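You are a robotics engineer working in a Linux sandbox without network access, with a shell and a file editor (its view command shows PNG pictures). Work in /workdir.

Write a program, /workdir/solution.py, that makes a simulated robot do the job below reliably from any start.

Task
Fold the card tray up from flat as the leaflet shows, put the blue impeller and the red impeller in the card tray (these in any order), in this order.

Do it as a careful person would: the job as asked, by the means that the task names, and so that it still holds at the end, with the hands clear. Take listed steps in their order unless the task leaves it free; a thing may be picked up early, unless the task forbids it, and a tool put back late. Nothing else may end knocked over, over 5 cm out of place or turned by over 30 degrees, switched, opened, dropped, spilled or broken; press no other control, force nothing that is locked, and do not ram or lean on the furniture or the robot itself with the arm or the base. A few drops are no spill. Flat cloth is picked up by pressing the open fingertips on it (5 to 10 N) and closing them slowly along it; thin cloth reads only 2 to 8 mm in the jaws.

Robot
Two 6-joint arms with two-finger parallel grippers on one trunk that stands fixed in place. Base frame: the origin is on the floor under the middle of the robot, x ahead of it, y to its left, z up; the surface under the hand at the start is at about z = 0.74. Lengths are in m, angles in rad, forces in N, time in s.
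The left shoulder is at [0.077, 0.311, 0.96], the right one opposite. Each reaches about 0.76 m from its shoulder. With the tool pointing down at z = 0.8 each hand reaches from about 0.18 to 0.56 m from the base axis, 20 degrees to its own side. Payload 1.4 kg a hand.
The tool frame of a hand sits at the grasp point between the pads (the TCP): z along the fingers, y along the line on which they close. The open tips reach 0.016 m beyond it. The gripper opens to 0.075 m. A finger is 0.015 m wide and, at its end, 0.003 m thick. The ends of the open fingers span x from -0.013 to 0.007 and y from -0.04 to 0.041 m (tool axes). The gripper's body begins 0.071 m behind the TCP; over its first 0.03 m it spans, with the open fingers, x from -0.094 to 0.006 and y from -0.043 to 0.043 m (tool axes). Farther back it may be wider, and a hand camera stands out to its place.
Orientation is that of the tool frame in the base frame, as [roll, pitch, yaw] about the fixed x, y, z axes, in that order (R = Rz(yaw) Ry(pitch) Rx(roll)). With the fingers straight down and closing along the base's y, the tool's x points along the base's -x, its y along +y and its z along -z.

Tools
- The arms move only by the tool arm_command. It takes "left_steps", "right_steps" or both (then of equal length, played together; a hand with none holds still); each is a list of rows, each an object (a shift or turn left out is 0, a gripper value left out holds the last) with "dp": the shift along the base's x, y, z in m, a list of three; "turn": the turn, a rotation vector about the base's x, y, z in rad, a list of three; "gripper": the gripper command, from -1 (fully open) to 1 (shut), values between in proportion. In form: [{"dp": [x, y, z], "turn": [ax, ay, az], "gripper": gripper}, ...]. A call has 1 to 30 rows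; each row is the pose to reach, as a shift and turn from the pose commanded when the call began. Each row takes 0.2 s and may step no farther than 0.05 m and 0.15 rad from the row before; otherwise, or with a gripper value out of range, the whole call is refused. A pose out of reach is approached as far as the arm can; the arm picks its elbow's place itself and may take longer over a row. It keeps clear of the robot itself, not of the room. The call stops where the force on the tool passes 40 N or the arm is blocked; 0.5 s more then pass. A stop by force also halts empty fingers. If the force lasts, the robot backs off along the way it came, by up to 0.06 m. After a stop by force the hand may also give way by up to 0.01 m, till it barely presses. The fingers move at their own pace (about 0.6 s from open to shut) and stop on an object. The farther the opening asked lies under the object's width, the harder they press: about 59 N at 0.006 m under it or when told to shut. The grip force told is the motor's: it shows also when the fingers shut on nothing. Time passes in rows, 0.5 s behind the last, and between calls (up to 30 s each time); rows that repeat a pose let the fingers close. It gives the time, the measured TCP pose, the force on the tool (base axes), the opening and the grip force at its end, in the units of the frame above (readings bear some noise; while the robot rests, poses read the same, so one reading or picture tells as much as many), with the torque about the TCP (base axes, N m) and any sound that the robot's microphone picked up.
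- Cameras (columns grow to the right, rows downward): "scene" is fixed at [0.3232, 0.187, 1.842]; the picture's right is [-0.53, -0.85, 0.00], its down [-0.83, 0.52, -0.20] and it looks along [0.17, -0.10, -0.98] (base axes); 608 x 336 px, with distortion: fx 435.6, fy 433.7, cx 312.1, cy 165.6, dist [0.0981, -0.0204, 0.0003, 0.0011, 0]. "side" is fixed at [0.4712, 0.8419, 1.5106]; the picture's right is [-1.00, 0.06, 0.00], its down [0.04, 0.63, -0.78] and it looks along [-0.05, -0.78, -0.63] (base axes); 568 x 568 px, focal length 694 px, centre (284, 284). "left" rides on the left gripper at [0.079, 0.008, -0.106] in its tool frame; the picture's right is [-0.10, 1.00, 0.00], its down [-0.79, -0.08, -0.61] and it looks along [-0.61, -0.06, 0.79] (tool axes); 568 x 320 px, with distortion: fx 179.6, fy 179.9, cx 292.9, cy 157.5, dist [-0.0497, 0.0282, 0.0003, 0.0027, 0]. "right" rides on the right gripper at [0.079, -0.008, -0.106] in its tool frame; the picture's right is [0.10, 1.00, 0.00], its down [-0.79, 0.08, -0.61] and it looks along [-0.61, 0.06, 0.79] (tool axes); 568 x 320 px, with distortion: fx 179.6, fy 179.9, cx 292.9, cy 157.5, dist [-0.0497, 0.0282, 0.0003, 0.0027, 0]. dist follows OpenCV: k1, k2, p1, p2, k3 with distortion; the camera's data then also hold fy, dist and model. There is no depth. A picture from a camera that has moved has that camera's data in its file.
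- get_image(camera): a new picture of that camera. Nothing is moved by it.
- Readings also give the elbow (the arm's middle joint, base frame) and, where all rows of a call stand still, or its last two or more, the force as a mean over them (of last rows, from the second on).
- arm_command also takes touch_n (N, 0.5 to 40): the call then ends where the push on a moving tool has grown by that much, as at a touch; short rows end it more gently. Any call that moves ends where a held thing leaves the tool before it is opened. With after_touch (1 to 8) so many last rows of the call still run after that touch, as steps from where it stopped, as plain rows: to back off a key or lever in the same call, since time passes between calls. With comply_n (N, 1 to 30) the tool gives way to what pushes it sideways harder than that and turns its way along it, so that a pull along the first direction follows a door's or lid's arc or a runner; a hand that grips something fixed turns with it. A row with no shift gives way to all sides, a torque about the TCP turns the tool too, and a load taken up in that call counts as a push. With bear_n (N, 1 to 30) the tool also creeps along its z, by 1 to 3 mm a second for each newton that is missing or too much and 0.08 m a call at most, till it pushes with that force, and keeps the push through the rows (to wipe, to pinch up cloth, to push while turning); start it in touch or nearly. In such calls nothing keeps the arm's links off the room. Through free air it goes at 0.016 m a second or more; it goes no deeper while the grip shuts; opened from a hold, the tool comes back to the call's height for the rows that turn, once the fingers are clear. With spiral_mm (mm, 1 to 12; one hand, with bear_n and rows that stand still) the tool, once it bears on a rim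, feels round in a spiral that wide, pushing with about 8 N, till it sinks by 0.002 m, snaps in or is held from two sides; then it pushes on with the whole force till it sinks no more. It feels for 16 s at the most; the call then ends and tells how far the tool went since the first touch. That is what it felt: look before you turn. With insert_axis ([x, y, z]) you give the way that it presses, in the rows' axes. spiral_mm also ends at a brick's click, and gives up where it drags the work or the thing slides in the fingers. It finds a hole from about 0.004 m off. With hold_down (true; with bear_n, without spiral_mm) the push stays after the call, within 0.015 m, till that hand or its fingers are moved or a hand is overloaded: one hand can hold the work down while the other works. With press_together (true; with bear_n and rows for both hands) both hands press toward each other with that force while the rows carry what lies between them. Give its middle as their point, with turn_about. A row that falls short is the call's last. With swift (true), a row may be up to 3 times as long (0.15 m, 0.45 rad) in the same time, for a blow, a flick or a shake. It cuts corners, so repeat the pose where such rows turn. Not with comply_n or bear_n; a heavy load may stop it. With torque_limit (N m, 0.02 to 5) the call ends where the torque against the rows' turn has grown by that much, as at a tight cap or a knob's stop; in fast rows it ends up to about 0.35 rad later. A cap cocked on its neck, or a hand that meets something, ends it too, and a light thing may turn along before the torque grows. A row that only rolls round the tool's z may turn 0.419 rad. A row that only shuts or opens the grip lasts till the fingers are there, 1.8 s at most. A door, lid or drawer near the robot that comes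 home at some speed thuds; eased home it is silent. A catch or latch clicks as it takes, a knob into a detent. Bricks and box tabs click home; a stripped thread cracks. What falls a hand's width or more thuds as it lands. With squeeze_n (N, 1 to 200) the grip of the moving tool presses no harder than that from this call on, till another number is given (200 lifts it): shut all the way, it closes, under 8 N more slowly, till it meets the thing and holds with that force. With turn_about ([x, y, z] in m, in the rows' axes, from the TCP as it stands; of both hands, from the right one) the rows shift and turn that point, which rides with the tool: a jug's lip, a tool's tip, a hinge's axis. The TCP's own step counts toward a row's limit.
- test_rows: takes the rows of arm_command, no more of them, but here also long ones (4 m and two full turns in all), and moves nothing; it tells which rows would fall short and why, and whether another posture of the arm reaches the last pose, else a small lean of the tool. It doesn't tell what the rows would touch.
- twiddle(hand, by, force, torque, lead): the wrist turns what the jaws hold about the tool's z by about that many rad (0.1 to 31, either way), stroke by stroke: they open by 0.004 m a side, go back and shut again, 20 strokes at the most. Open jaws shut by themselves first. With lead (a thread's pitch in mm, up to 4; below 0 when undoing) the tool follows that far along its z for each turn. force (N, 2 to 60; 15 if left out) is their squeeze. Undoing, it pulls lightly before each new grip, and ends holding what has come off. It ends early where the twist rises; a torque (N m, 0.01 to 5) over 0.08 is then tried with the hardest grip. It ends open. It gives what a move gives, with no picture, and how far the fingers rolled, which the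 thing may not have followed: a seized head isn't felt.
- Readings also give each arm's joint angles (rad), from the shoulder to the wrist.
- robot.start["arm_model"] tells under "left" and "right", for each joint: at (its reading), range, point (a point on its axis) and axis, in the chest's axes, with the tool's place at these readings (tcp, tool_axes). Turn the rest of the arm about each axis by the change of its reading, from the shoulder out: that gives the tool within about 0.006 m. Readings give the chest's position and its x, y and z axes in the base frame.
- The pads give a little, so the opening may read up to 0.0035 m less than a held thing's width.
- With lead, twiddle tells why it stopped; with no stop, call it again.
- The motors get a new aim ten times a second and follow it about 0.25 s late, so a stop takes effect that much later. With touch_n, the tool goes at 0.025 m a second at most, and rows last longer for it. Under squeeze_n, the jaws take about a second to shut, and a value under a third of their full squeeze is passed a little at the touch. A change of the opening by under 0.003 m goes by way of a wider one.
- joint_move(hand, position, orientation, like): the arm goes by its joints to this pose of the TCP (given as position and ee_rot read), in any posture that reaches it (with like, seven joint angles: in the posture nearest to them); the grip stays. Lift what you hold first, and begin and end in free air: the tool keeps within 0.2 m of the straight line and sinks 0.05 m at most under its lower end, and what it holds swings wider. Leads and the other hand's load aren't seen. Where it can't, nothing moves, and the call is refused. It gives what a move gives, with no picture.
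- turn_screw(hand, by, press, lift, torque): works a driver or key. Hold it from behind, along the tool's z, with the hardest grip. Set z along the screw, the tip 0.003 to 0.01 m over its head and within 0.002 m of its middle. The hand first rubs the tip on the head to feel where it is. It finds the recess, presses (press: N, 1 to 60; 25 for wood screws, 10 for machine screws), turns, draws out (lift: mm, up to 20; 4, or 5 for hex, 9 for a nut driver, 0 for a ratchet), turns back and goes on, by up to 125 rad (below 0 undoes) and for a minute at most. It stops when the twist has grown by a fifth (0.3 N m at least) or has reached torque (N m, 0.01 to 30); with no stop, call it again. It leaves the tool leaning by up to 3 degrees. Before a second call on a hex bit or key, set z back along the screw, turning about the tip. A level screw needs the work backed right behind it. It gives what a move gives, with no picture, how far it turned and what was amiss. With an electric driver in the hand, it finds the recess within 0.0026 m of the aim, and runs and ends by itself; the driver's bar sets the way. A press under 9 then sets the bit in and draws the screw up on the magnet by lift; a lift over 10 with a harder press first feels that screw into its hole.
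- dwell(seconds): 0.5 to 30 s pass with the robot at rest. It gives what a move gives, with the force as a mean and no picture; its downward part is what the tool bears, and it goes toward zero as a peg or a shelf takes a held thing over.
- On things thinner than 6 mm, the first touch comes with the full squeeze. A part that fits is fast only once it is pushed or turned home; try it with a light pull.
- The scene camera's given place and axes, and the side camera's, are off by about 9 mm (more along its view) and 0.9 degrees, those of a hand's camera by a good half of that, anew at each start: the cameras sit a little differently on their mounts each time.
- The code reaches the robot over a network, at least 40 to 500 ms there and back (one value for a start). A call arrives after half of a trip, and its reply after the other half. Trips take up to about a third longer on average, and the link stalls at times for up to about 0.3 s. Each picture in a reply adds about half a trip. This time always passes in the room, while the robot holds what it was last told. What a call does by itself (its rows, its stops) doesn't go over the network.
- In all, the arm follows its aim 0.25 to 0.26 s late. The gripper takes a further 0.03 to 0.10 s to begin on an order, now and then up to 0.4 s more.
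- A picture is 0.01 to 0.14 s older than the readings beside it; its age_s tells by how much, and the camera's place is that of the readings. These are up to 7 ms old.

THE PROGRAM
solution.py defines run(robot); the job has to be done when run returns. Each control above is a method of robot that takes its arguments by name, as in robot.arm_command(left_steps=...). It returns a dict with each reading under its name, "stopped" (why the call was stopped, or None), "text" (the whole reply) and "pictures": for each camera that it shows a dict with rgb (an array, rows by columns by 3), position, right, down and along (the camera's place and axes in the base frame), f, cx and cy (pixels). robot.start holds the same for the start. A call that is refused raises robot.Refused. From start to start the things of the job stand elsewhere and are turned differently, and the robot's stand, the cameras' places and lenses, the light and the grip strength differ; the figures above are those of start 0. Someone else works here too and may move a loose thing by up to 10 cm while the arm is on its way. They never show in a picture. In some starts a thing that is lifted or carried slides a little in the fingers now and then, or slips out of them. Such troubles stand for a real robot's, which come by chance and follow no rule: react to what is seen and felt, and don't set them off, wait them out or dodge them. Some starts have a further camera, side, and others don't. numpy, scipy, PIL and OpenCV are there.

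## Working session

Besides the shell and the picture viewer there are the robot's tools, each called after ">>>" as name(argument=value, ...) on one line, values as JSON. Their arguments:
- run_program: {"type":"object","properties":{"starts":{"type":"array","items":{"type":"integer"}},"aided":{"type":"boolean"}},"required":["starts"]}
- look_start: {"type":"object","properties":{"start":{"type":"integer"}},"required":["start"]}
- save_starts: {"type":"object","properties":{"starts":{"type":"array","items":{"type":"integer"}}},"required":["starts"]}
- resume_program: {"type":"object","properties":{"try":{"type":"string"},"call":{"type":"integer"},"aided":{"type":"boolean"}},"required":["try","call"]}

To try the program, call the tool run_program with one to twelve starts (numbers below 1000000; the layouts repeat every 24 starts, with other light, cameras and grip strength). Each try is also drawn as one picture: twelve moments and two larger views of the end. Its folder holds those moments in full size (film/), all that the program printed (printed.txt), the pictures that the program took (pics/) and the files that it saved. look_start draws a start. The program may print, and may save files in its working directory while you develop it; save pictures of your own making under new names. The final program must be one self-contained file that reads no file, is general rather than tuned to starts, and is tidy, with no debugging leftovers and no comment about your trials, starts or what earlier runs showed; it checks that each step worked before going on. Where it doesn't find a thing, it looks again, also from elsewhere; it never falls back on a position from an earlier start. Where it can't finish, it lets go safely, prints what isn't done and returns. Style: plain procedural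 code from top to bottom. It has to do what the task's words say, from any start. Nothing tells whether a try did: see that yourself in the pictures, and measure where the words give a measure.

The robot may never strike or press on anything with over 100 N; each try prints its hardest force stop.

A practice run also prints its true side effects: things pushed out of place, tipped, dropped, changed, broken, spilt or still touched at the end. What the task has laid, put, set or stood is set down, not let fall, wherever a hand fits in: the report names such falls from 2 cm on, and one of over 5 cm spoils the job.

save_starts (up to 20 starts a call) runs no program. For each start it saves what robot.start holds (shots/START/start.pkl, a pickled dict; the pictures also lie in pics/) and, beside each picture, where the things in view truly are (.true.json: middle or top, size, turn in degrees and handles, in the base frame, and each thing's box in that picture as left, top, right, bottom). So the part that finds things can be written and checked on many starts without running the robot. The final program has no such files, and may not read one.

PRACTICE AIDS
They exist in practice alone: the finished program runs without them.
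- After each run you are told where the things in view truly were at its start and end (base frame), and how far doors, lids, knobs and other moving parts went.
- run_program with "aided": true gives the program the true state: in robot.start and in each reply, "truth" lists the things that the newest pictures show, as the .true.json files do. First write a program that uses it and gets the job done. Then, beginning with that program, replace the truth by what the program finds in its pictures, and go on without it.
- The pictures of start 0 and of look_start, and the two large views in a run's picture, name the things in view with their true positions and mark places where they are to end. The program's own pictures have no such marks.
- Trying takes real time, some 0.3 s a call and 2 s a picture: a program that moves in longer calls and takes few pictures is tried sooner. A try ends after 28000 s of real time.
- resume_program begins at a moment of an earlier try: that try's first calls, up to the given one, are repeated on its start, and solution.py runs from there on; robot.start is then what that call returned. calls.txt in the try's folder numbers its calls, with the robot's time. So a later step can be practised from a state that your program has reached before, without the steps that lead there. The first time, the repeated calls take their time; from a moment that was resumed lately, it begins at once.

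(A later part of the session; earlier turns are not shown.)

```bash
cd /workdir && cat src/e_look.py src/f_paths.py
```

```text
# ---------------------------------------------------------------- looking

FINGER_TIPS = np.array([[0.0057, 0.0397, 0.016], [0.0057, -0.0397, 0.016]])


def look(camera):
    return make_view(camera, S['robot'].get_image(camera=camera)['pictures'][camera])


def spread_of(place=0.0, yaw=0.0, creases=0.0, camera=(0.0, 0.0)):
    return np.r_[place, place, yaw, np.zeros(12) + creases, [camera[0]] * 3, [camera[1]] * 3]


def find_blank(view):
    """The flat card anywhere in reach, with its end 0 toward the left; None if it does not show."""
    tray = search_tray(view, np.zeros(15), np.arange(0.24, 0.72, 0.015), np.arange(-0.36, 0.36, 0.015),
                       np.radians(np.arange(0, 180, 6)))
    tray, _, _, quality = fit_outline([view], tray, spread_of(0.03, 0.2, camera=(0.004, 0.001)), (8, 6, 4, 3, 3))
    return tray if quality > 0.55 else None


def viewing_place(hand, target, R, distance):
    """Where the tool has to be for the hand's camera to see the target well."""
    return target - apply(R, S['mount'][hand][0] + distance * np.array([-sind(24), 0, cosd(24)]))


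def viewpoints(hand, target, count):
    """Tool poses from which the hand sees the target, as unlike each other as can be, in a short round."""
    heading = np.degrees(np.arctan2(*(target - SHOULDER[hand])[1::-1]))
    yaw, pitch, roll = box_points((-75, -40, 0, 40, 75), (-12, 8, 28), (-28, 0, 28)).T
    R = facing(heading + yaw, pitch, roll)
    p = viewing_place(hand, target, R, 0.29)
    q = solve(hand, p, R)[0]
    good = np.flatnonzero((flight_room(hand, q) > 0.008) & (free_room(hand, p, R, 0.075) > 0.008))
    if not len(good):
        return []
    apart = np.linalg.norm((q[:, None] - q) * [1, 1, 1, 1, 1, 0.6], axis=-1)
    chosen = [min(good, key=lambda i: abs(yaw[i]) + abs(pitch[i] - 10) + abs(roll[i]))]
    while len(chosen) < min(count, len(good)):
        chosen.append(good[apart[good][:, chosen].min(1).argmax()])
    order = min(itertools.permutations(chosen[1:]), key=lambda rest: apart[[chosen[0], *rest[:-1]], rest].sum() if rest else 0)
    return [(p[i], R[i]) for i in [chosen[0], *order]]


def sight_blank(hand, view):
    """The camera's pose as the flat card shows it, relative to the card; None if the card does not show well."""
    tray, steps = S['tray'], np.arange(-0.06, 0.061, 0.008)
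    seen = search_tray(view, tray, tray[0] + steps, tray[1] + steps, tray[2] + np.radians(np.arange(-9, 10, 3)))
    seen, change, information, quality = fit_outline([view], seen, spread_of(camera=(0.012, 0.05)), (16, 12, 9, 6, 4, 3, 3))
    if quality < 0.6:
        return None
    camera, back = shifted(view, change), rot(2, -seen[2])
    doubt = np.linalg.inv(information + np.eye(6)) * 0.3 + np.diag([0.0005**2] * 3 + [0.002**2] * 3)
    return {'hand': hand, 'q': view['q'], 'p': back @ (camera['p'] - [seen[0], seen[1], 0]), 'R': back @ camera['R'],
            'weight': np.linalg.cholesky(np.linalg.inv(doubt)).T}


def tips_in_picture(hand, view, error):
    place, axes = S['mount'][hand]
    return project({**view, 'p': place + error[9:12], 'R': turn(error[12:15]) @ axes}, FINGER_TIPS)


def sight_fingers(hand, views):
    """The pixels of the two open fingertips: the ends of what is dark in every picture."""
    light = np.max([view['rgb'].mean(-1) for view in views], 0).astype(np.float32)
    pixels = []
    for expected in tips_in_picture(hand, views[0], S['error'][hand]):
        spots = expected + box_points(np.arange(-16, 16, 0.25), np.arange(-16, 16, 0.25), [0])[:, :2]
        values = sample(light, spots)
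        dark, bright = np.percentile(values, (3, 60))
        spots = spots[values < (dark + bright) / 2]
        if dark > 0.6 * bright:
            return None
        pixels.append(spots[np.argsort(spots[:, 1], kind='stable')[:160]].mean(0))
    return views[0], np.array(pixels)


def fit_arms(sights, fingers, guess):
    """Find the arms' errors and the card's pose that explain all sights."""
    def unpack(x):
        return dict(zip(HANDS, x[:32].reshape(2, 16) * ARM_ERROR)), guess + x[32:] * [0.015, 0.015, 0.03]

    def misfit(x):
        errors, (u, v, yaw) = unpack(x)
        parts = [x]
        for hand in {sight['hand'] for sight in sights}:
            q, p, R, weight = (np.array([s[name] for s in sights if s['hand'] == hand]) for name in ('q', 'p', 'R', 'weight'))
            camera = camera_pose(hand, q, errors[hand])
            miss = np.c_[camera[0] - p @ rot(2, yaw).T - [u, v, 0], turn_between(rot(2, yaw) @ R, camera[1])]
            parts.append(apply(weight, miss).ravel())
            if fingers.get(hand):
                view, pixels = fingers[hand]
                parts.append((tips_in_picture(hand, view, errors[hand]) - pixels).ravel() / 0.5)
        return np.concatenate(parts)

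    errors, S['tray'][:3] = unpack(least_squares(misfit, np.zeros(35), loss='soft_l1', f_scale=2, max_nfev=8).x)
    S['error'].update(errors)


def survey(view):
    """Chart the table, the leaflet and the impellers from a picture of the scene camera."""
    leaflet = find_leaflet(view, S['tray'])
    if leaflet is not None:
        S['leaflet'] = leaflet
    for colour in COLOURS:
        found = find_impeller(view, colour, S['tray'], 0.65)
        if found:
            S['impeller'][colour] = found[0]
    map_table(view, S['tray'])


def calibrate():
    """Learn the errors of both arms and of the fixed cameras by looking at the flat card from many sides."""
    for hand in HANDS:
        park(hand)
    after = None
    for _ in range(4):
        view = look('scene')
        before = find_blank(view)
        if before is None:
            wait(1)
            continue
        S['tray'] = before.copy()
        survey(view)
        sights, fingers = [], {}
        for hand in HANDS:
            views = []
            for p, R in viewpoints(hand, np.r_[S['tray'][:2], TABLE], 6):
                fly(hand, p, R, OPEN / 1000)
                views.append(look(hand))
                sights += filter(None, [sight_blank(hand, views[-1])])
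                if len(views) == 1:
                    fit_arms(sights, fingers, before[:3])
            fingers[hand] = views and sight_fingers(hand, views)
            park(hand)
        view = look('scene')
        after = fit_outline([view], before, spread_of(0.03, 0.2, camera=(0.004, 0.001)), (6, 4, 3, 3))
        still = after[3] > 0.55 and abs(rim_points(after[0]) - rim_points(before)).max() < 0.005
        if still and all(sum(sight['hand'] == hand for sight in sights) >= 3 for hand in HANDS):
            fit_arms(sights, fingers, before[:3])
            for camera in S['fixed']:
                align_camera(camera, view if camera == 'scene' else look(camera))
            survey(shifted(view, S['error']['scene']))
            return
    raise Trouble('the flat card could not be measured')


def align_camera(camera, view):
    """Correct a fixed camera's pose so that it sees the card where the hands see it."""
    tray, steps = S['tray'], np.arange(-0.05, 0.051, 0.006)
    seen = search_tray(view, tray, tray[0] + steps, tray[1] + steps, tray[2] + np.radians([-3, 0, 3]))
    first = np.r_[tray[:2] - seen[:2], np.zeros(4)]
    _, change, _, quality = fit_outline([shifted(view, first)], tray, spread_of(camera=(0.012, 0.016)), (8, 6, 4, 3, 3))
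    if quality > 0.5:
        S['error'][camera] = first + change
    elif camera != 'scene':
        S['fixed'] = ['scene']


def locate(hand=None, changed=()):
    """Measure the tray and the impellers anew; changed names creases with the angles that they may have taken."""
    views = [look(camera) for camera in ([hand] if hand else []) + S['fixed']]
    S['tray'] = track_tray(views, changed)
    if hand:
        near, _, _, quality = fit_outline(views[:1], S['tray'], spread_of(0.002, 0.012), (4, 3, 3))
        if quality > 0.4:
            S['tray'] = near
    for colour in COLOURS:
        found = find_impeller(views[1 if hand else 0], colour, S['impeller'].get(colour, S['tray']), 0.65)
        if found and found[1] > 0.6:
            S['impeller'][colour] = found[0]


def track_tray(views, changed):
    tray, _, _, quality = fit_outline(views, S['tray'], spread_of(0.015, 0.08, 0.1))
    return tray


# ---------------------------------------------------------------- hand paths
# Way points in the frame of one side of the tray: (n, t, height) in mm, angles in degrees.
# A stance tells which hand works on which side, heading along t (face 1), against it (-1) or
# toward the tray's middle (0), with its fingertips pitched so far ahead, and where along the side.

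Stance = collections.namedtuple('Stance', 'hand side face pitch t')
GRIP_DEPTH, HELD_ANGLE = 26, 88


def along(stance, roll=0):
    """The hand rolled toward the tray's middle. The finger numbered like the face is the inner one."""
    return rot(1, -np.radians(roll)) @ facing(90 * stance.face, stance.pitch)


def inward(pitch, lean=0):
    return rot(0, -np.radians(lean)) @ facing(180, pitch)


def hover(stance, n, gap=OPEN, height=110):
    return key((n, stance.t if stance.face else 0, height), along(stance) if stance.face else inward(stance.pitch), gap)


def prise_path(stance, angle, span=None):
    """One finger pins the card just inside a crease, the other nips the panel's edge, and the hand rolls to lift it.

    Gives the way points for pressing, nipping, rolling and leaving; span is the gap measured at the nip."""
    crease, length, inset = (HALF_WIDTH, WALL_HEIGHT, 7) if stance.side in WALL else (INNER_CREASE, FLAP_END - INNER_CREASE, 9)
    face, down = stance.face, (0, 0, -20)
    span = span or length * cosd(angle) + 1.5 * sind(angle) + inset
    wide = min(OPEN, span + 8)
    roll, share = (-3, 0.25) if angle < 8 else (-1.5, 0)

    def pin(height, roll, apart, gap, force=(0, 0, 0), share=0, rows=1):
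        R = along(stance, roll)
        point = [crease - inset, stance.t, height] - R[:, 1] * face * apart * share
        return key(point, R, gap, pad(face, apart * (1 - 2 * share)), force, rows)

    press = [pin(length * sind(angle) + 16, roll, wide, wide), pin(9, roll, wide, wide), pin(2, roll, wide, wide, rows=2),
             pin(3, roll, wide, wide, down, share, 3)]
    nip = [pin(3, roll, span, span - 15, down, share, 3)]
    rolls = np.r_[np.linspace(roll, 33, 9)[1:], [33] * 4]
    lift = [pin(3, r, span - inset * r / 150, span - 15, down) for r in rolls]
    leave = [pin(5, 20, OPEN, OPEN, rows=2), pin(28, 0, OPEN, OPEN)]
    return press, nip, lift, leave


def pinch_path(stance, angle):
    """Straddle a sloping wall and close on it. Gives those two paths and the depth of the grip."""
    face, lean = stance.face, 25 if angle < 27 else np.clip(75 - angle, -15, 12)
    R = along(stance, -lean)
    up, out = np.array([sind(lean), 0, cosd(lean)]), np.array([cosd(lean), 0, -sind(lean)])
    depth = min(GRIP_DEPTH, (WALL_HEIGHT * sind(angle) - 6.5) / cosd(lean))

    def needed(a):
        return (depth * max(sind(90 - lean - a), 0) + 3) / cosd(90 - lean - a)

    def outer(a, apart, gap, away=0, above=0, force=(0, 0, 0), rows=1):
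        edge = np.array([HALF_WIDTH + WALL_HEIGHT * cosd(a) + 1.5 * sind(a), stance.t, 1.5 + WALL_HEIGHT * sind(a) - 1.5 * cosd(a)])
        return key(edge + away * out + above * up, R, gap, pad(-face, apart) + depth * up @ R, force, rows)

    wide = min(72, needed(angle) + 26)
    straddle = [outer(angle, wide, wide, 9, depth + 15), outer(angle, wide, wide, 9), outer(angle, wide, wide, -2, rows=2)]
    close = [outer(angle, needed(angle) + 4, needed(angle) + 4, -2, rows=2)]
    close += [outer(a, needed(a), needed(a) - 3, force=(0, 0, -5)) for a in np.linspace(angle, 90 - lean, 7)[1:]]
    return straddle, close + [outer(90 - lean, 3, 0, force=(0, 0, -5), rows=2)], depth


def wall_key(stance, angle, depth=GRIP_DEPTH, gap=0, press=0, above=0, rows=1):
    """A wall held between the fingers at this angle; the tip is on its crease."""
    tip = pad() - (WALL_HEIGHT - depth) * along(stance)[2]
    return key((HALF_WIDTH, stance.t, 1.5 + above), along(stance, angle - 90), gap, tip, (0, 0, -press), rows)


def clamp_key(stance, n, angle=HELD_ANGLE, gap=0, press=0, above=0, rows=1):
    """A side wall held from the end of the tray, so far from its middle; the stance's t tells which wall."""
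    sign, up = np.sign(stance.t), WALL_HEIGHT - GRIP_DEPTH + above
    point = (n, sign * (HALF_WIDTH + up * cosd(angle)), 1.5 + up * sind(angle))
    return key(point, inward(stance.pitch, sign * (90 - angle)), gap, force=(0, 0, -press), rows=rows)


def ear_path(stance, wall, ear):
    """Push an ear in with the shut fingers, open them round its wall, and squeeze the ear toward that wall.

    Places are along the wall from the ear's crease, inward from the wall, and up the wall."""
    sign = np.sign(stance.t)
    axes = np.array([[1, 0, 0], [0, -sign * sind(wall), cosd(wall)], [0, sign * cosd(wall), sind(wall)]]).T

    def at(place, lean, gap, force=(0, 0), rows=1):
        return key([EAR_CREASE, sign * HALF_WIDTH, 1.5] + axes @ place, inward(stance.pitch, sign * (lean + 90 - wall)),
                   gap, pad(sign, gap), axes[:, :2] @ force, rows)

    behind = -27 + 48 * sind(min(ear, 0))
    push = [at((44, behind, 80), 12, 0), at((44, behind, 15), 12, 0), at((46, -7, 15), 20, 0, (0, 0.4)),
            at((46, 4, 15), 20, 0, (0, 0.6)), at((42, 18, 16), 16, 0, (-0.3, 0.6))]
    push += [at((34, 28, 22), 0, gap, (-0.5, 0.4)) for gap in range(0, 65, 8)]
    squeeze = [at((24, 35, 22), 0, 64, (-0.7, 0.3)), at((10, 39, 22), 0, 64, (-0.8, 0)), at((-8, 40, 22), 0, 62, (-0.8, -0.3)),
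               at((-18, 38, 22), 0, 50, (-0.8, -0.5), 2), at((-32, 30, 22), 0, 31.5, (-0.6, 0), 3),
               at((-44, 22.5, 22), 0, 24, (-0.5, 0), 2), at((-44, 22.5, 22), 0, 24, (-0.5, 0), 7)]
    leave = [at((-30, 38, 22), 0, 39.5, rows=2), at((-15, 47, 22), 0, 47, (0, 0.5), 2), at((-8, 54, 22), 0, 53, (0, 1), 2),
             at((-8, 68, 22), 0, 67, (0, 1), 2), at((-8, 66, 22), 0, OPEN, rows=2), at((-8, 66, 80), 0, OPEN)]
    return push, squeeze, leave


def flap_key(stance, n, height, finger, force=(0, 0), roll=-25, gap=50, rows=1):
    return key((n, stance.t, height), along(stance, roll), gap, pad(finger * stance.face, gap), (force[0], 0, force[1]), rows)


def scoop_path(stance, n, height):
    """The outer finger slides under the end flap's raised edge, which is at that place, and swings the flap up."""
    low = max(6, height / 2)
    keys = [flap_key(stance, n + 16, height + 28, -1), flap_key(stance, n + 15, low + 5, -1),
            flap_key(stance, n + 12, low, -1, rows=2), flap_key(stance, n - 10, low, -1, rows=2)]
    first = np.degrees(np.arctan2(low, n - 10 - OUTER_CREASE))
    for angle, radius in ((8, 108), (15, 106), (25, 103), (40, 98), (55, 95), (70, 94)):
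        if angle > first + 2:
            force = (-1.2 * sind(angle) - 0.3, 1.2 * cosd(angle))
            keys.append(flap_key(stance, OUTER_CREASE + radius * cosd(angle), 1.5 + radius * sind(angle), -1, force))
    return keys + [flap_key(stance, 98, 95, -1, (-2, 0), rows=4), flap_key(stance, 150, 100, -1, (-0.5, 0)),
                   flap_key(stance, 190, 112, -1)]


def roll_path(stance):
    """The inner finger pushes the flap up, over the ears and down inside; then both press it to the outer wall."""
    up = [flap_key(stance, 200, 112, 1), flap_key(stance, 197, 72, 1), flap_key(stance, 170, 74, 1, (-0.8, 0)),
          flap_key(stance, 135, 86, 1, (-1.6, 0.4)), flap_key(stance, 100, 93, 1, (-2, 0))]
    over = [flap_key(stance, 78, 87, 1, (-3, -1.2)), flap_key(stance, 63, 71, 1, (-1.2, -2.8)),
            flap_key(stance, 58, 52, 1, (-1.2, -2), -14, rows=3), flap_key(stance, 60, 37, 1, (-2, -1.8), -9, 43, 3),
            flap_key(stance, 67, 28, 1, (-3, -2), -6, 33, 3)]
    pinch = [flap_key(stance, 77, 24, 1, (-1, 0), -3, 21, 3), {**flap_key(stance, 89.5, 22, 1, roll=0, gap=9, rows=5), 'gap': 0}]
    leave = [flap_key(stance, 79, 22, 1, roll=0, gap=30, rows=3), flap_key(stance, 79, 85, 1, roll=0, gap=30)]
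    return up, over, pinch, leave


def seat_path(stance, press):
    """Press on the rolled end with the shut fingers, so that its tabs go into their slots."""
    def at(height, force=0, rows=1):
        return key((94, stance.t, height), inward(stance.pitch), 0, force=(0, 0, -force), rows=rows)
    return [at(92), at(72), at(62, rows=3), at(62, press / 2, 3), at(62, press, 3), at(62, press, 2)], [at(64, rows=2), at(92)]


def stem_key(heading, pitch, height=0, gap=0, rows=1):
    """An impeller held by its stem, in a frame at its foot, so far above the table."""
    return key((0, 0, 38 + pitch / 30 + height), facing(heading, pitch), gap, pad() - [0, 0, 6], rows=rows)
```

```bash
cd /workdir && cat src/g_plan.py src/h_job.py
```

```text
# ---------------------------------------------------------------- choosing where and how to work
# A task is a stance with its way points. The merit of a tray pose for a task is the least room
# that the hand keeps from its limits and from other things; an impeller in the way caps it.

AMPLE, CAPPED = 0.02, 0.003
POSES = box_points(np.arange(0.29, 0.60, 0.015), np.arange(-0.26, 0.27, 0.02), np.radians(np.arange(20, 150, 7)))
END_HAND = {0: 'left', 2: 'right'}
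FAR_WALL, NEAR_WALL = 3, 1


def on_table(poses, side, points):
    """Points in a side's frame, for each of these tray poses in the base frame."""
    spin = rot(2, poses[:, 2] + side * np.pi / 2)
    return points @ np.swapaxes(spin, 1, 2) + np.c_[poses[:, :2], np.full(len(poses), TABLE)][:, None], spin


def impeller_distance(colour, points):
    offset = points - S['impeller'][colour]
    across = np.hypot(offset[..., 0], offset[..., 1])
    return np.minimum(np.maximum(across - 0.028, offset[..., 2] - 0.028), np.maximum(across - 0.006, offset[..., 2] - 0.047))


def task_poses(task, poses):
    stance, keys = task
    p, spin = on_table(poses, stance.side, np.array([tool_place(k) for k in keys]))
    return p, spin[:, None] @ np.array([k['R'] for k in keys]), np.array([k['gap'] for k in keys])


def outline_at(poses):
    """The tray's cut edges and the corners of its floor, for each of these poses."""
    points = rim_points(np.r_[0, 0, 0, S['tray'][3:]])[RIM_CUT | (RIM_PANEL == 2)][::4] - TABLE * UP
    return on_table(poses, 0, points)[0]


def capped(room, points, radii=0):
    for colour in S['impeller']:
        near = (impeller_distance(colour, points) - radii).reshape(len(room), -1).min(1) < 0.012
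        room = np.where(near, np.minimum(room, CAPPED + 0.05 * (room - CAPPED)), room)
    return np.minimum(room, AMPLE)


def task_merit(task, poses):
    p, R, gap = task_poses(task, poses)
    room = free_room(task[0].hand, p, R, gap).min(1)
    pressing = [k['p'] for k in task[1] if k['force'][2] < -8]
    if pressing:
        room = np.minimum(room, map_value(S['inside'], on_table(poses, task[0].side, np.array(pressing))[0]).min(1) - 0.012)
    return capped(room, *hand_balls(p, R, gap))


def card_merit(poses):
    points = outline_at(poses)
    room = np.minimum(np.minimum(leaflet_distance(points), map_value(S['clutter'], points)), points[..., 0] - 0.165).min(1)
    return capped(np.minimum(room - 0.008, map_value(S['inside'], poses) - 0.055), points)


def way_between(start, goal):
    return np.linspace(start, goal, 9)[1:]


def best_pose(start, grip, needs):
    """The pose to which the grip can slide the tray that best suits the needs, and its merit.

    Each need is a list of tasks of which one has to be possible."""
    poses = np.r_[[start], POSES[(np.linalg.norm(POSES[:, :2] - start[:2], axis=1) < 0.25) & (abs(POSES[:, 2] - start[2]) < 1.2)]]
    merit = card_merit(poses)
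    merit[0] = max(merit[0], 0.008)
    for tasks in [[grip]] + needs:
        keep = (merit > max(-0.004, np.percentile(merit, 40) - 0.012)) | (np.arange(len(merit)) == 0)
        poses = poses[keep]
        merit = np.minimum(merit[keep], np.max([task_merit(task, poses) for task in tasks], 0))
    effort = np.linalg.norm((poses - start) * [1, 1, 0.15], axis=1)
    score = merit - 0.025 * effort - 0.002 * (effort > 0)
    best = np.argsort(-score)[:120]
    ways = way_between(start, poses[best]).reshape(-1, 3)
    allowance = max(0, -card_merit(start[None])[0])
    on_way = np.minimum(card_merit(ways) + allowance + 0.004, task_merit(grip, ways)).reshape(8, -1).min(0)
    score = score[best] - np.where(effort[best] > 0, np.maximum(merit[best] - np.where(on_way > 0.008, AMPLE, on_way), 0), 0)
    return poses[best[score.argmax()]], score.max()


def wall_stances(side, places=(0,), pitches=(15, 27)):
    return [Stance(hand, side, face, pitch, t) for hand in HANDS for face in (1, -1) for pitch in pitches for t in places]


def raising_task(stance):
    press, _, lift, _ = prise_path(stance, 0)
    straddle, close, depth = pinch_path(stance, 18)
    return stance, [hover(stance, 80), press[-1], lift[-1], straddle[1], close[-1], wall_key(stance, 82, depth)]


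def gripping_task(stance, angle):
    straddle, close, _ = pinch_path(stance, angle)
    return stance, [hover(stance, 80), straddle[0], straddle[1], close[-1], wall_key(stance, 80)]


def creasing_task(stance, peak):
    return stance, [wall_key(stance, angle) for angle in (80, 105, (105 + peak) / 2, peak)] + [hover(stance, 80)]


def clamp_stance(end, pitch=30):
    """The hand of that end on the near wall."""
    return Stance(END_HAND[end], end, 0, pitch, 1 if end == 0 else -1)


def clamp_place(end):
    return 56 if ('end', end) in S['done'] else 66


def clamping_task(end):
    stance, n = clamp_stance(end), clamp_place(end)
    return stance, [clamp_key(stance, n, press=16), clamp_key(stance, n, 68, 45), clamp_key(stance, n, 68, 45, above=55)]


def ear_tasks(end, sign):
    tasks = []
    for stance in (Stance(END_HAND[end], end, 0, pitch, sign) for pitch in (28, 18)):
        push, squeeze, leave = ear_path(stance, HELD_ANGLE, -20 if (end + sign) % 4 == FAR_WALL else 0)
        tasks.append((stance, [hover(stance, 120), push[0], push[1], push[3], push[-1], squeeze[-1], leave[-2], leave[-1]]))
    return tasks


def flap_tasks(end):
    tasks = []
    for stance in (Stance(END_HAND[end], end, face, pitch, 0) for face in (1, -1) for pitch in (15, 25, 5)):
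        press, _, lift, _ = prise_path(stance, 0)
        up, over, pinch, _ = roll_path(stance)
        scoop = scoop_path(stance, 217, 13)
        tasks.append((stance, [hover(stance, 170), press[-1], lift[-1], scoop[0], scoop[2], up[0], up[1], over[0], pinch[-1]]))
    return tasks


def seat_tasks(end):
    return [(stance, seat_path(stance, 18)[0][::4]) for stance in (Stance(END_HAND[end], end, 0, pitch, 0) for pitch in (10, 25))]


def end_needs(end):
    """What is still to be done at one end, as far as the order of the steps allows it now."""
    needs = [ear_tasks(end, sign) for sign in (1, -1) if ('ear', end, sign) not in S['done']]
    if all(('ear', 2 - end, sign) in S['done'] for sign in (1, -1)):
        needs += [flap_tasks(end), seat_tasks(end)]
    return needs


def best_task(tasks):
    """The task that suits the tray where it lies, and its merit; the first ones and short flights are preferred."""
    merits, scores = [task_merit(task, S['tray'][None, :3])[0] for task in tasks], []
    for number, (task, merit) in enumerate(zip(tasks, merits)):
        p, R, _ = task_poses(task, S['tray'][None, :3])
        travel = abs(solve(task[0].hand, p[0, 0], R[0, 0])[0] - S['now'][task[0].hand]).max()
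        scores.append(min(merit, 0.012) - 0.002 * min(travel, 1) - 0.00003 * (abs(task[0].t) + abs(task[0].pitch - 15)) - 1e-5 * number)
    return tasks[np.argmax(scores)], merits[np.argmax(scores)]


# ---------------------------------------------------------------- the steps

def side_frame(side, pose=None):
    return (S['tray'] if pose is None else pose)[:3] + [0, 0, side * np.pi / 2]


def crease_angle(index):
    return np.degrees(S['tray'][index])


def move(stance, keys, **options):
    play(stance.hand, placed(side_frame(stance.side), keys), **options)


def fly_to(stance, k):
    k = placed(side_frame(stance.side), [k])[0]
    fly(stance.hand, tool_place(k), k['R'], k['gap'])


def look_from(stance, k, changed=()):
    """Go to a way point above the work and measure the tray, unless that has just been done from there."""
    if S['holder'] is None or S['holder'].hand == stance.hand:
        park(OTHER[stance.hand])
    goal = placed(side_frame(stance.side), [k])[0]
    p, R = true_pose(stance.hand, S['aim'][stance.hand])
    there = np.linalg.norm(p - tool_place(goal)) < 0.04 and np.linalg.norm(turn_between(R, goal['R'])) < 0.25
    if not there:
        fly_to(stance, k)
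    if changed or not there:
        locate(stance.hand, changed)


def unmoved(pose):
    return np.linalg.norm((S['tray'][:3] - pose) * [1, 1, 0.15]) < 0.025


def slide(stance, grip, goal):
    """Slide the tray, held in this grip, to the goal."""
    if abs(goal - S['tray'][:3]).max() > 1e-3:
        play(stance.hand, [placed(side_frame(stance.side, pose), [grip])[0] for pose in way_between(S['tray'][:3], goal)])
        S['tray'][:3] = goal


def check_gap(hand, least, most, what):
    if not least <= finger_gap(hand) * 1000 <= most:
        raise Trouble(f'the {hand} hand does not hold {what}')


def prise(stance, angle):
    """Bend up a panel that lies too flat to be gripped."""
    press, nip, _, leave = prise_path(stance, angle)
    move(stance, press[:1], step=0.03)
    move(stance, press[1:])
    p, R = tool_now(stance.hand)
    height = (p + R @ pad(stance.face, press[-1]['gap'] * 1000) / 1000)[2] - TABLE - 0.003 - 0.007 * sind(stance.pitch)
    S['height error'][stance.hand] = np.clip(height, -0.006, 0.006)
    move(stance, nip, squeeze_n=11)
    span = finger_gap(stance.hand) * 1000
    if abs(span - nip[0]['gap'] * 1000 - 15) < 8:
        move(stance, prise_path(stance, angle, span)[2])
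    move(stance, leave, step=0.02, squeeze_n=200)


def pinch(stance, angle):
    straddle, close, depth = pinch_path(stance, angle)
    move(stance, straddle[:1], step=0.03)
    move(stance, straddle[1:])
    move(stance, close)
    check_gap(stance.hand, 1, 4.5, 'the wall')
    return depth


def let_wall_go(stance, angle, depth):
    move(stance, [wall_key(stance, angle, depth), wall_key(stance, angle, depth, 50, rows=2)])
    move(stance, [wall_key(stance, angle, depth, 50, above=48), hover(stance, 80)], step=0.03)


def raising_tasks(side):
    return [raising_task(stance) for stance in wall_stances(side, (0, 45, -45), (15, 27, 5))]


def raise_wall(side):
    """Bring a side wall up so far that it can be gripped well."""
    task, merit = best_task(raising_tasks(side))
    stance, pose = task[0], S['tray'][:3].copy()
    if merit < -0.004:
        raise Trouble('no hand reaches the wall')
    if make_way([task], [pose]):
        return False
    look_from(stance, hover(stance, 80))
    angle = max(crease_angle(WALL[side]), 0)
    if angle > 27 or not unmoved(pose):
        return angle > 27
    if angle < 13:
        prise(stance, angle)
        move(stance, [hover(stance, 80)], step=0.03)
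        S['tray'][WALL[side]] = np.radians(angle + 13)
    else:
        depth = pinch(stance, angle)
        move(stance, [wall_key(stance, 82, depth, press=6)])
        let_wall_go(stance, 65, depth)
        S['tray'][WALL[side]] = np.radians(37)
    locate(stance.hand, [(WALL[side], np.arange(0, 56, 4))])
    return crease_angle(WALL[side]) > 27


def crease_wall(side, peak, least, then):
    """Bend a wall past upright so that it springs back no farther than wanted; slide the tray to suit what comes then."""
    pose, plans = S['tray'][:3].copy(), []
    tasks = [gripping_task(stance, crease_angle(WALL[side])) for stance in wall_stances(side, (0, 45, -45))]
    merits = np.array([task_merit(task, pose[None])[0] - 0.00004 * abs(task[0].t) for task in tasks])
    for number in np.argsort(-merits):
        stance = tasks[number][0]
        if merits[number] > -0.004 and sum(plan[1][0][:3] == stance[:3] for plan in plans) < 1:
            goal, merit = best_pose(pose, (stance, [wall_key(stance, 80)]), [[creasing_task(stance, peak)]])
            plans.append((min(merit, merits[number] + 0.004), tasks[number], goal))
    if not plans:
        raise Trouble('no hand reaches the wall')
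    _, task, goal = max(plans, key=lambda plan: plan[0])
    stance, grip = task[0], wall_key(task[0], 80)
    while peak > 90 and task_merit(creasing_task(stance, peak), goal[None])[0] < -0.004:
        peak -= 4
    after = best_pose(goal, (stance, [grip, hover(stance, 80)]), then)[0]
    if make_way([task], [pose]) or make_way([(stance, [grip])], np.r_[way_between(pose, goal), way_between(goal, after)]) \
            or make_way([creasing_task(stance, peak)], [goal]):
        return False
    look_from(stance, hover(stance, 80))
    if not unmoved(pose):
        return False
    depth = pinch(stance, crease_angle(WALL[side]))
    move(stance, [wall_key(stance, 80, depth)])
    slide(stance, wall_key(stance, 80, depth), goal)
    rest = np.interp(peak, (80, 128, 134, 140, 155), (38, 72, 78, 83, 91))
    if peak > 90:
        move(stance, [wall_key(stance, angle, depth, press=6) for angle in (90, peak - 15, peak)])
        wait(4)
    grip = wall_key(stance, max(rest + 2, 70), depth)
    move(stance, [grip])
    check_gap(stance.hand, 1, 4.5, 'the wall')
    slide(stance, grip, after)
    let_wall_go(stance, max(rest + 2, 70), depth)
    S['tray'][WALL[side]] = np.radians(rest)
    ears = [EAR[(side - 1, 1)], EAR[((side + 1) % 4, -1)]]
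    locate(stance.hand, [(WALL[side], np.arange(30, 111, 4))] + [(ear, np.arange(-40, 11, 5)) for ear in ears])
    return crease_angle(WALL[side]) >= least


def release():
    """The hand that holds the tray lets it go."""
    if S['holder']:
        stance, S['holder'] = S['holder'], None
        n = clamp_place(stance.side)
        move(stance, [clamp_key(stance, n, rows=2), clamp_key(stance, n, 80, rows=2), clamp_key(stance, n, 80, 36, rows=3)])
        move(stance, [clamp_key(stance, n, 80, 36, above=62)], step=0.025)


def hold_for(end):
    """Have the other end's hand hold the tray down by its near wall, in a pose that suits the work at this end."""
    task = clamping_task(2 - end)
    stance, n, pose = task[0], clamp_place(2 - end), S['tray'][:3].copy()
    if S['holder'] == stance and S['force'][stance.hand].any() and 0.001 < finger_gap(stance.hand) < 0.0045:
        return True
    release()
    goal, _ = best_pose(pose, (stance, task[1][:1]), end_needs(end))
    if make_way([task], np.r_[[pose], way_between(pose, goal)]) or \
            make_way([max(tasks, key=lambda task: task_merit(task, goal[None])[0]) for tasks in end_needs(end)], [goal]):
        return False
    look_from(stance, hover(stance, 95), [(WALL[NEAR_WALL], np.arange(50, 101, 4))])
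    if not unmoved(pose):
        return False
    angle = np.clip(crease_angle(WALL[NEAR_WALL]), 60, 100)
    move(stance, [clamp_key(stance, n, angle, 42, above=45)], step=0.03)
    move(stance, [clamp_key(stance, n, angle, 42), clamp_key(stance, n, angle, rows=4)], step=0.02)
    check_gap(stance.hand, 1, 4.5, 'the wall')
    slide(stance, clamp_key(stance, n, max(angle, 78)), goal)
    move(stance, [clamp_key(stance, n, 80, press=6), clamp_key(stance, n, press=15)])
    S['holder'], S['tray'][WALL[NEAR_WALL]] = stance, np.radians(HELD_ANGLE)
    return True


def fold_ear(end, sign):
    if not hold_for(end):
        return False
    stance, wall, ear = best_task(ear_tasks(end, sign))[0][0], WALL[(end + sign) % 4], EAR[(end, sign)]
    look_from(stance, hover(stance, 120, 0))
    push, squeeze, leave = ear_path(stance, np.clip(crease_angle(wall), 75, 100), crease_angle(ear))
    move(stance, push[:1], step=0.03)
    move(stance, push[1:], step=0.015)
    move(stance, squeeze)
    move(stance, leave[:-1])
    move(stance, [leave[-1], hover(stance, 120, 0)], step=0.025)
    S['tray'][ear] = np.radians(82)
    locate(stance.hand, [(ear, np.arange(-30, 101, 5))])
    return crease_angle(ear) > 72


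def flap_edge(end):
    """How far out and how high the free edge of an end flap is, in mm."""
    edge = rim_points(np.r_[0, 0, 0, S['tray'][3:]], side_axes(end)[None, :, 0] * FLAP_END / 1000, np.array([INNER[end]]))[0]
    return abs(edge[0]) * 1000, (edge[2] - TABLE) * 1000 - 1.5


def roll_end(end):
    """Fold an end flap up, over the ears and down inside, till its tabs click into the floor."""
    if not hold_for(end):
        return False
    stance = best_task(flap_tasks(end))[0][0]
    hand, flap = stance.hand, [OUTER[end], TOP[end], INNER[end]]
    if crease_angle(OUTER[end]) < 25:
        look_from(stance, hover(stance, 170))
        if flap_edge(end)[1] < 10.5:
            prise(stance, max(crease_angle(INNER[end]), 0))
            move(stance, [hover(stance, 170)], step=0.03)
            S['tray'][INNER[end]] += np.radians(13)
            locate(hand, [(INNER[end], np.arange(0, 41, 3))])
            if flap_edge(end)[1] < 10.5:
                return False
        scoop = scoop_path(stance, *flap_edge(end))
        move(stance, scoop[:1], step=0.03)
        move(stance, scoop[1:4])
        move(stance, scoop[4:-1])
        move(stance, [scoop[-1], roll_path(stance)[0][0]], step=0.025)
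        S['tray'][flap] = np.radians([39, 1, max(17, crease_angle(INNER[end]))])
        locate(hand, [(OUTER[end], np.arange(0, 61, 5))])
        if crease_angle(OUTER[end]) < 25:
            return False
    up, over, pinch_keys, leave = roll_path(stance)
    S['clicks'] = 0
    if np.linalg.norm(true_pose(hand, S['aim'][hand])[0] - tool_place(placed(side_frame(end), up)[0])) > 0.03:
        fly_to(stance, up[0])
    move(stance, up, step=0.015)
    move(stance, over)
    move(stance, pinch_keys)
    home = 0.004 < finger_gap(hand) < 0.012
    move(stance, leave[:1])
    move(stance, leave[1:], step=0.025)
    S['tray'][flap] = np.radians([90, 80, 100] if home else [50, 55, 35])
    if home:
        seat = best_task(seat_tasks(end))[0][0]
        fly_to(seat, seat_path(seat, 0)[0][0])
        for t, force in ((0, 16), (30, 18), (-30, 18)):
            for keys in seat_path(seat._replace(t=t), force):
                move(seat, keys)
            if S['clicks'] >= 2:
                break
        move(seat, [hover(seat, 130, 0)], step=0.03)
    locate(hand, [(OUTER[end], np.arange(30, 96, 5))])
    return home and crease_angle(OUTER[end]) > 80
```

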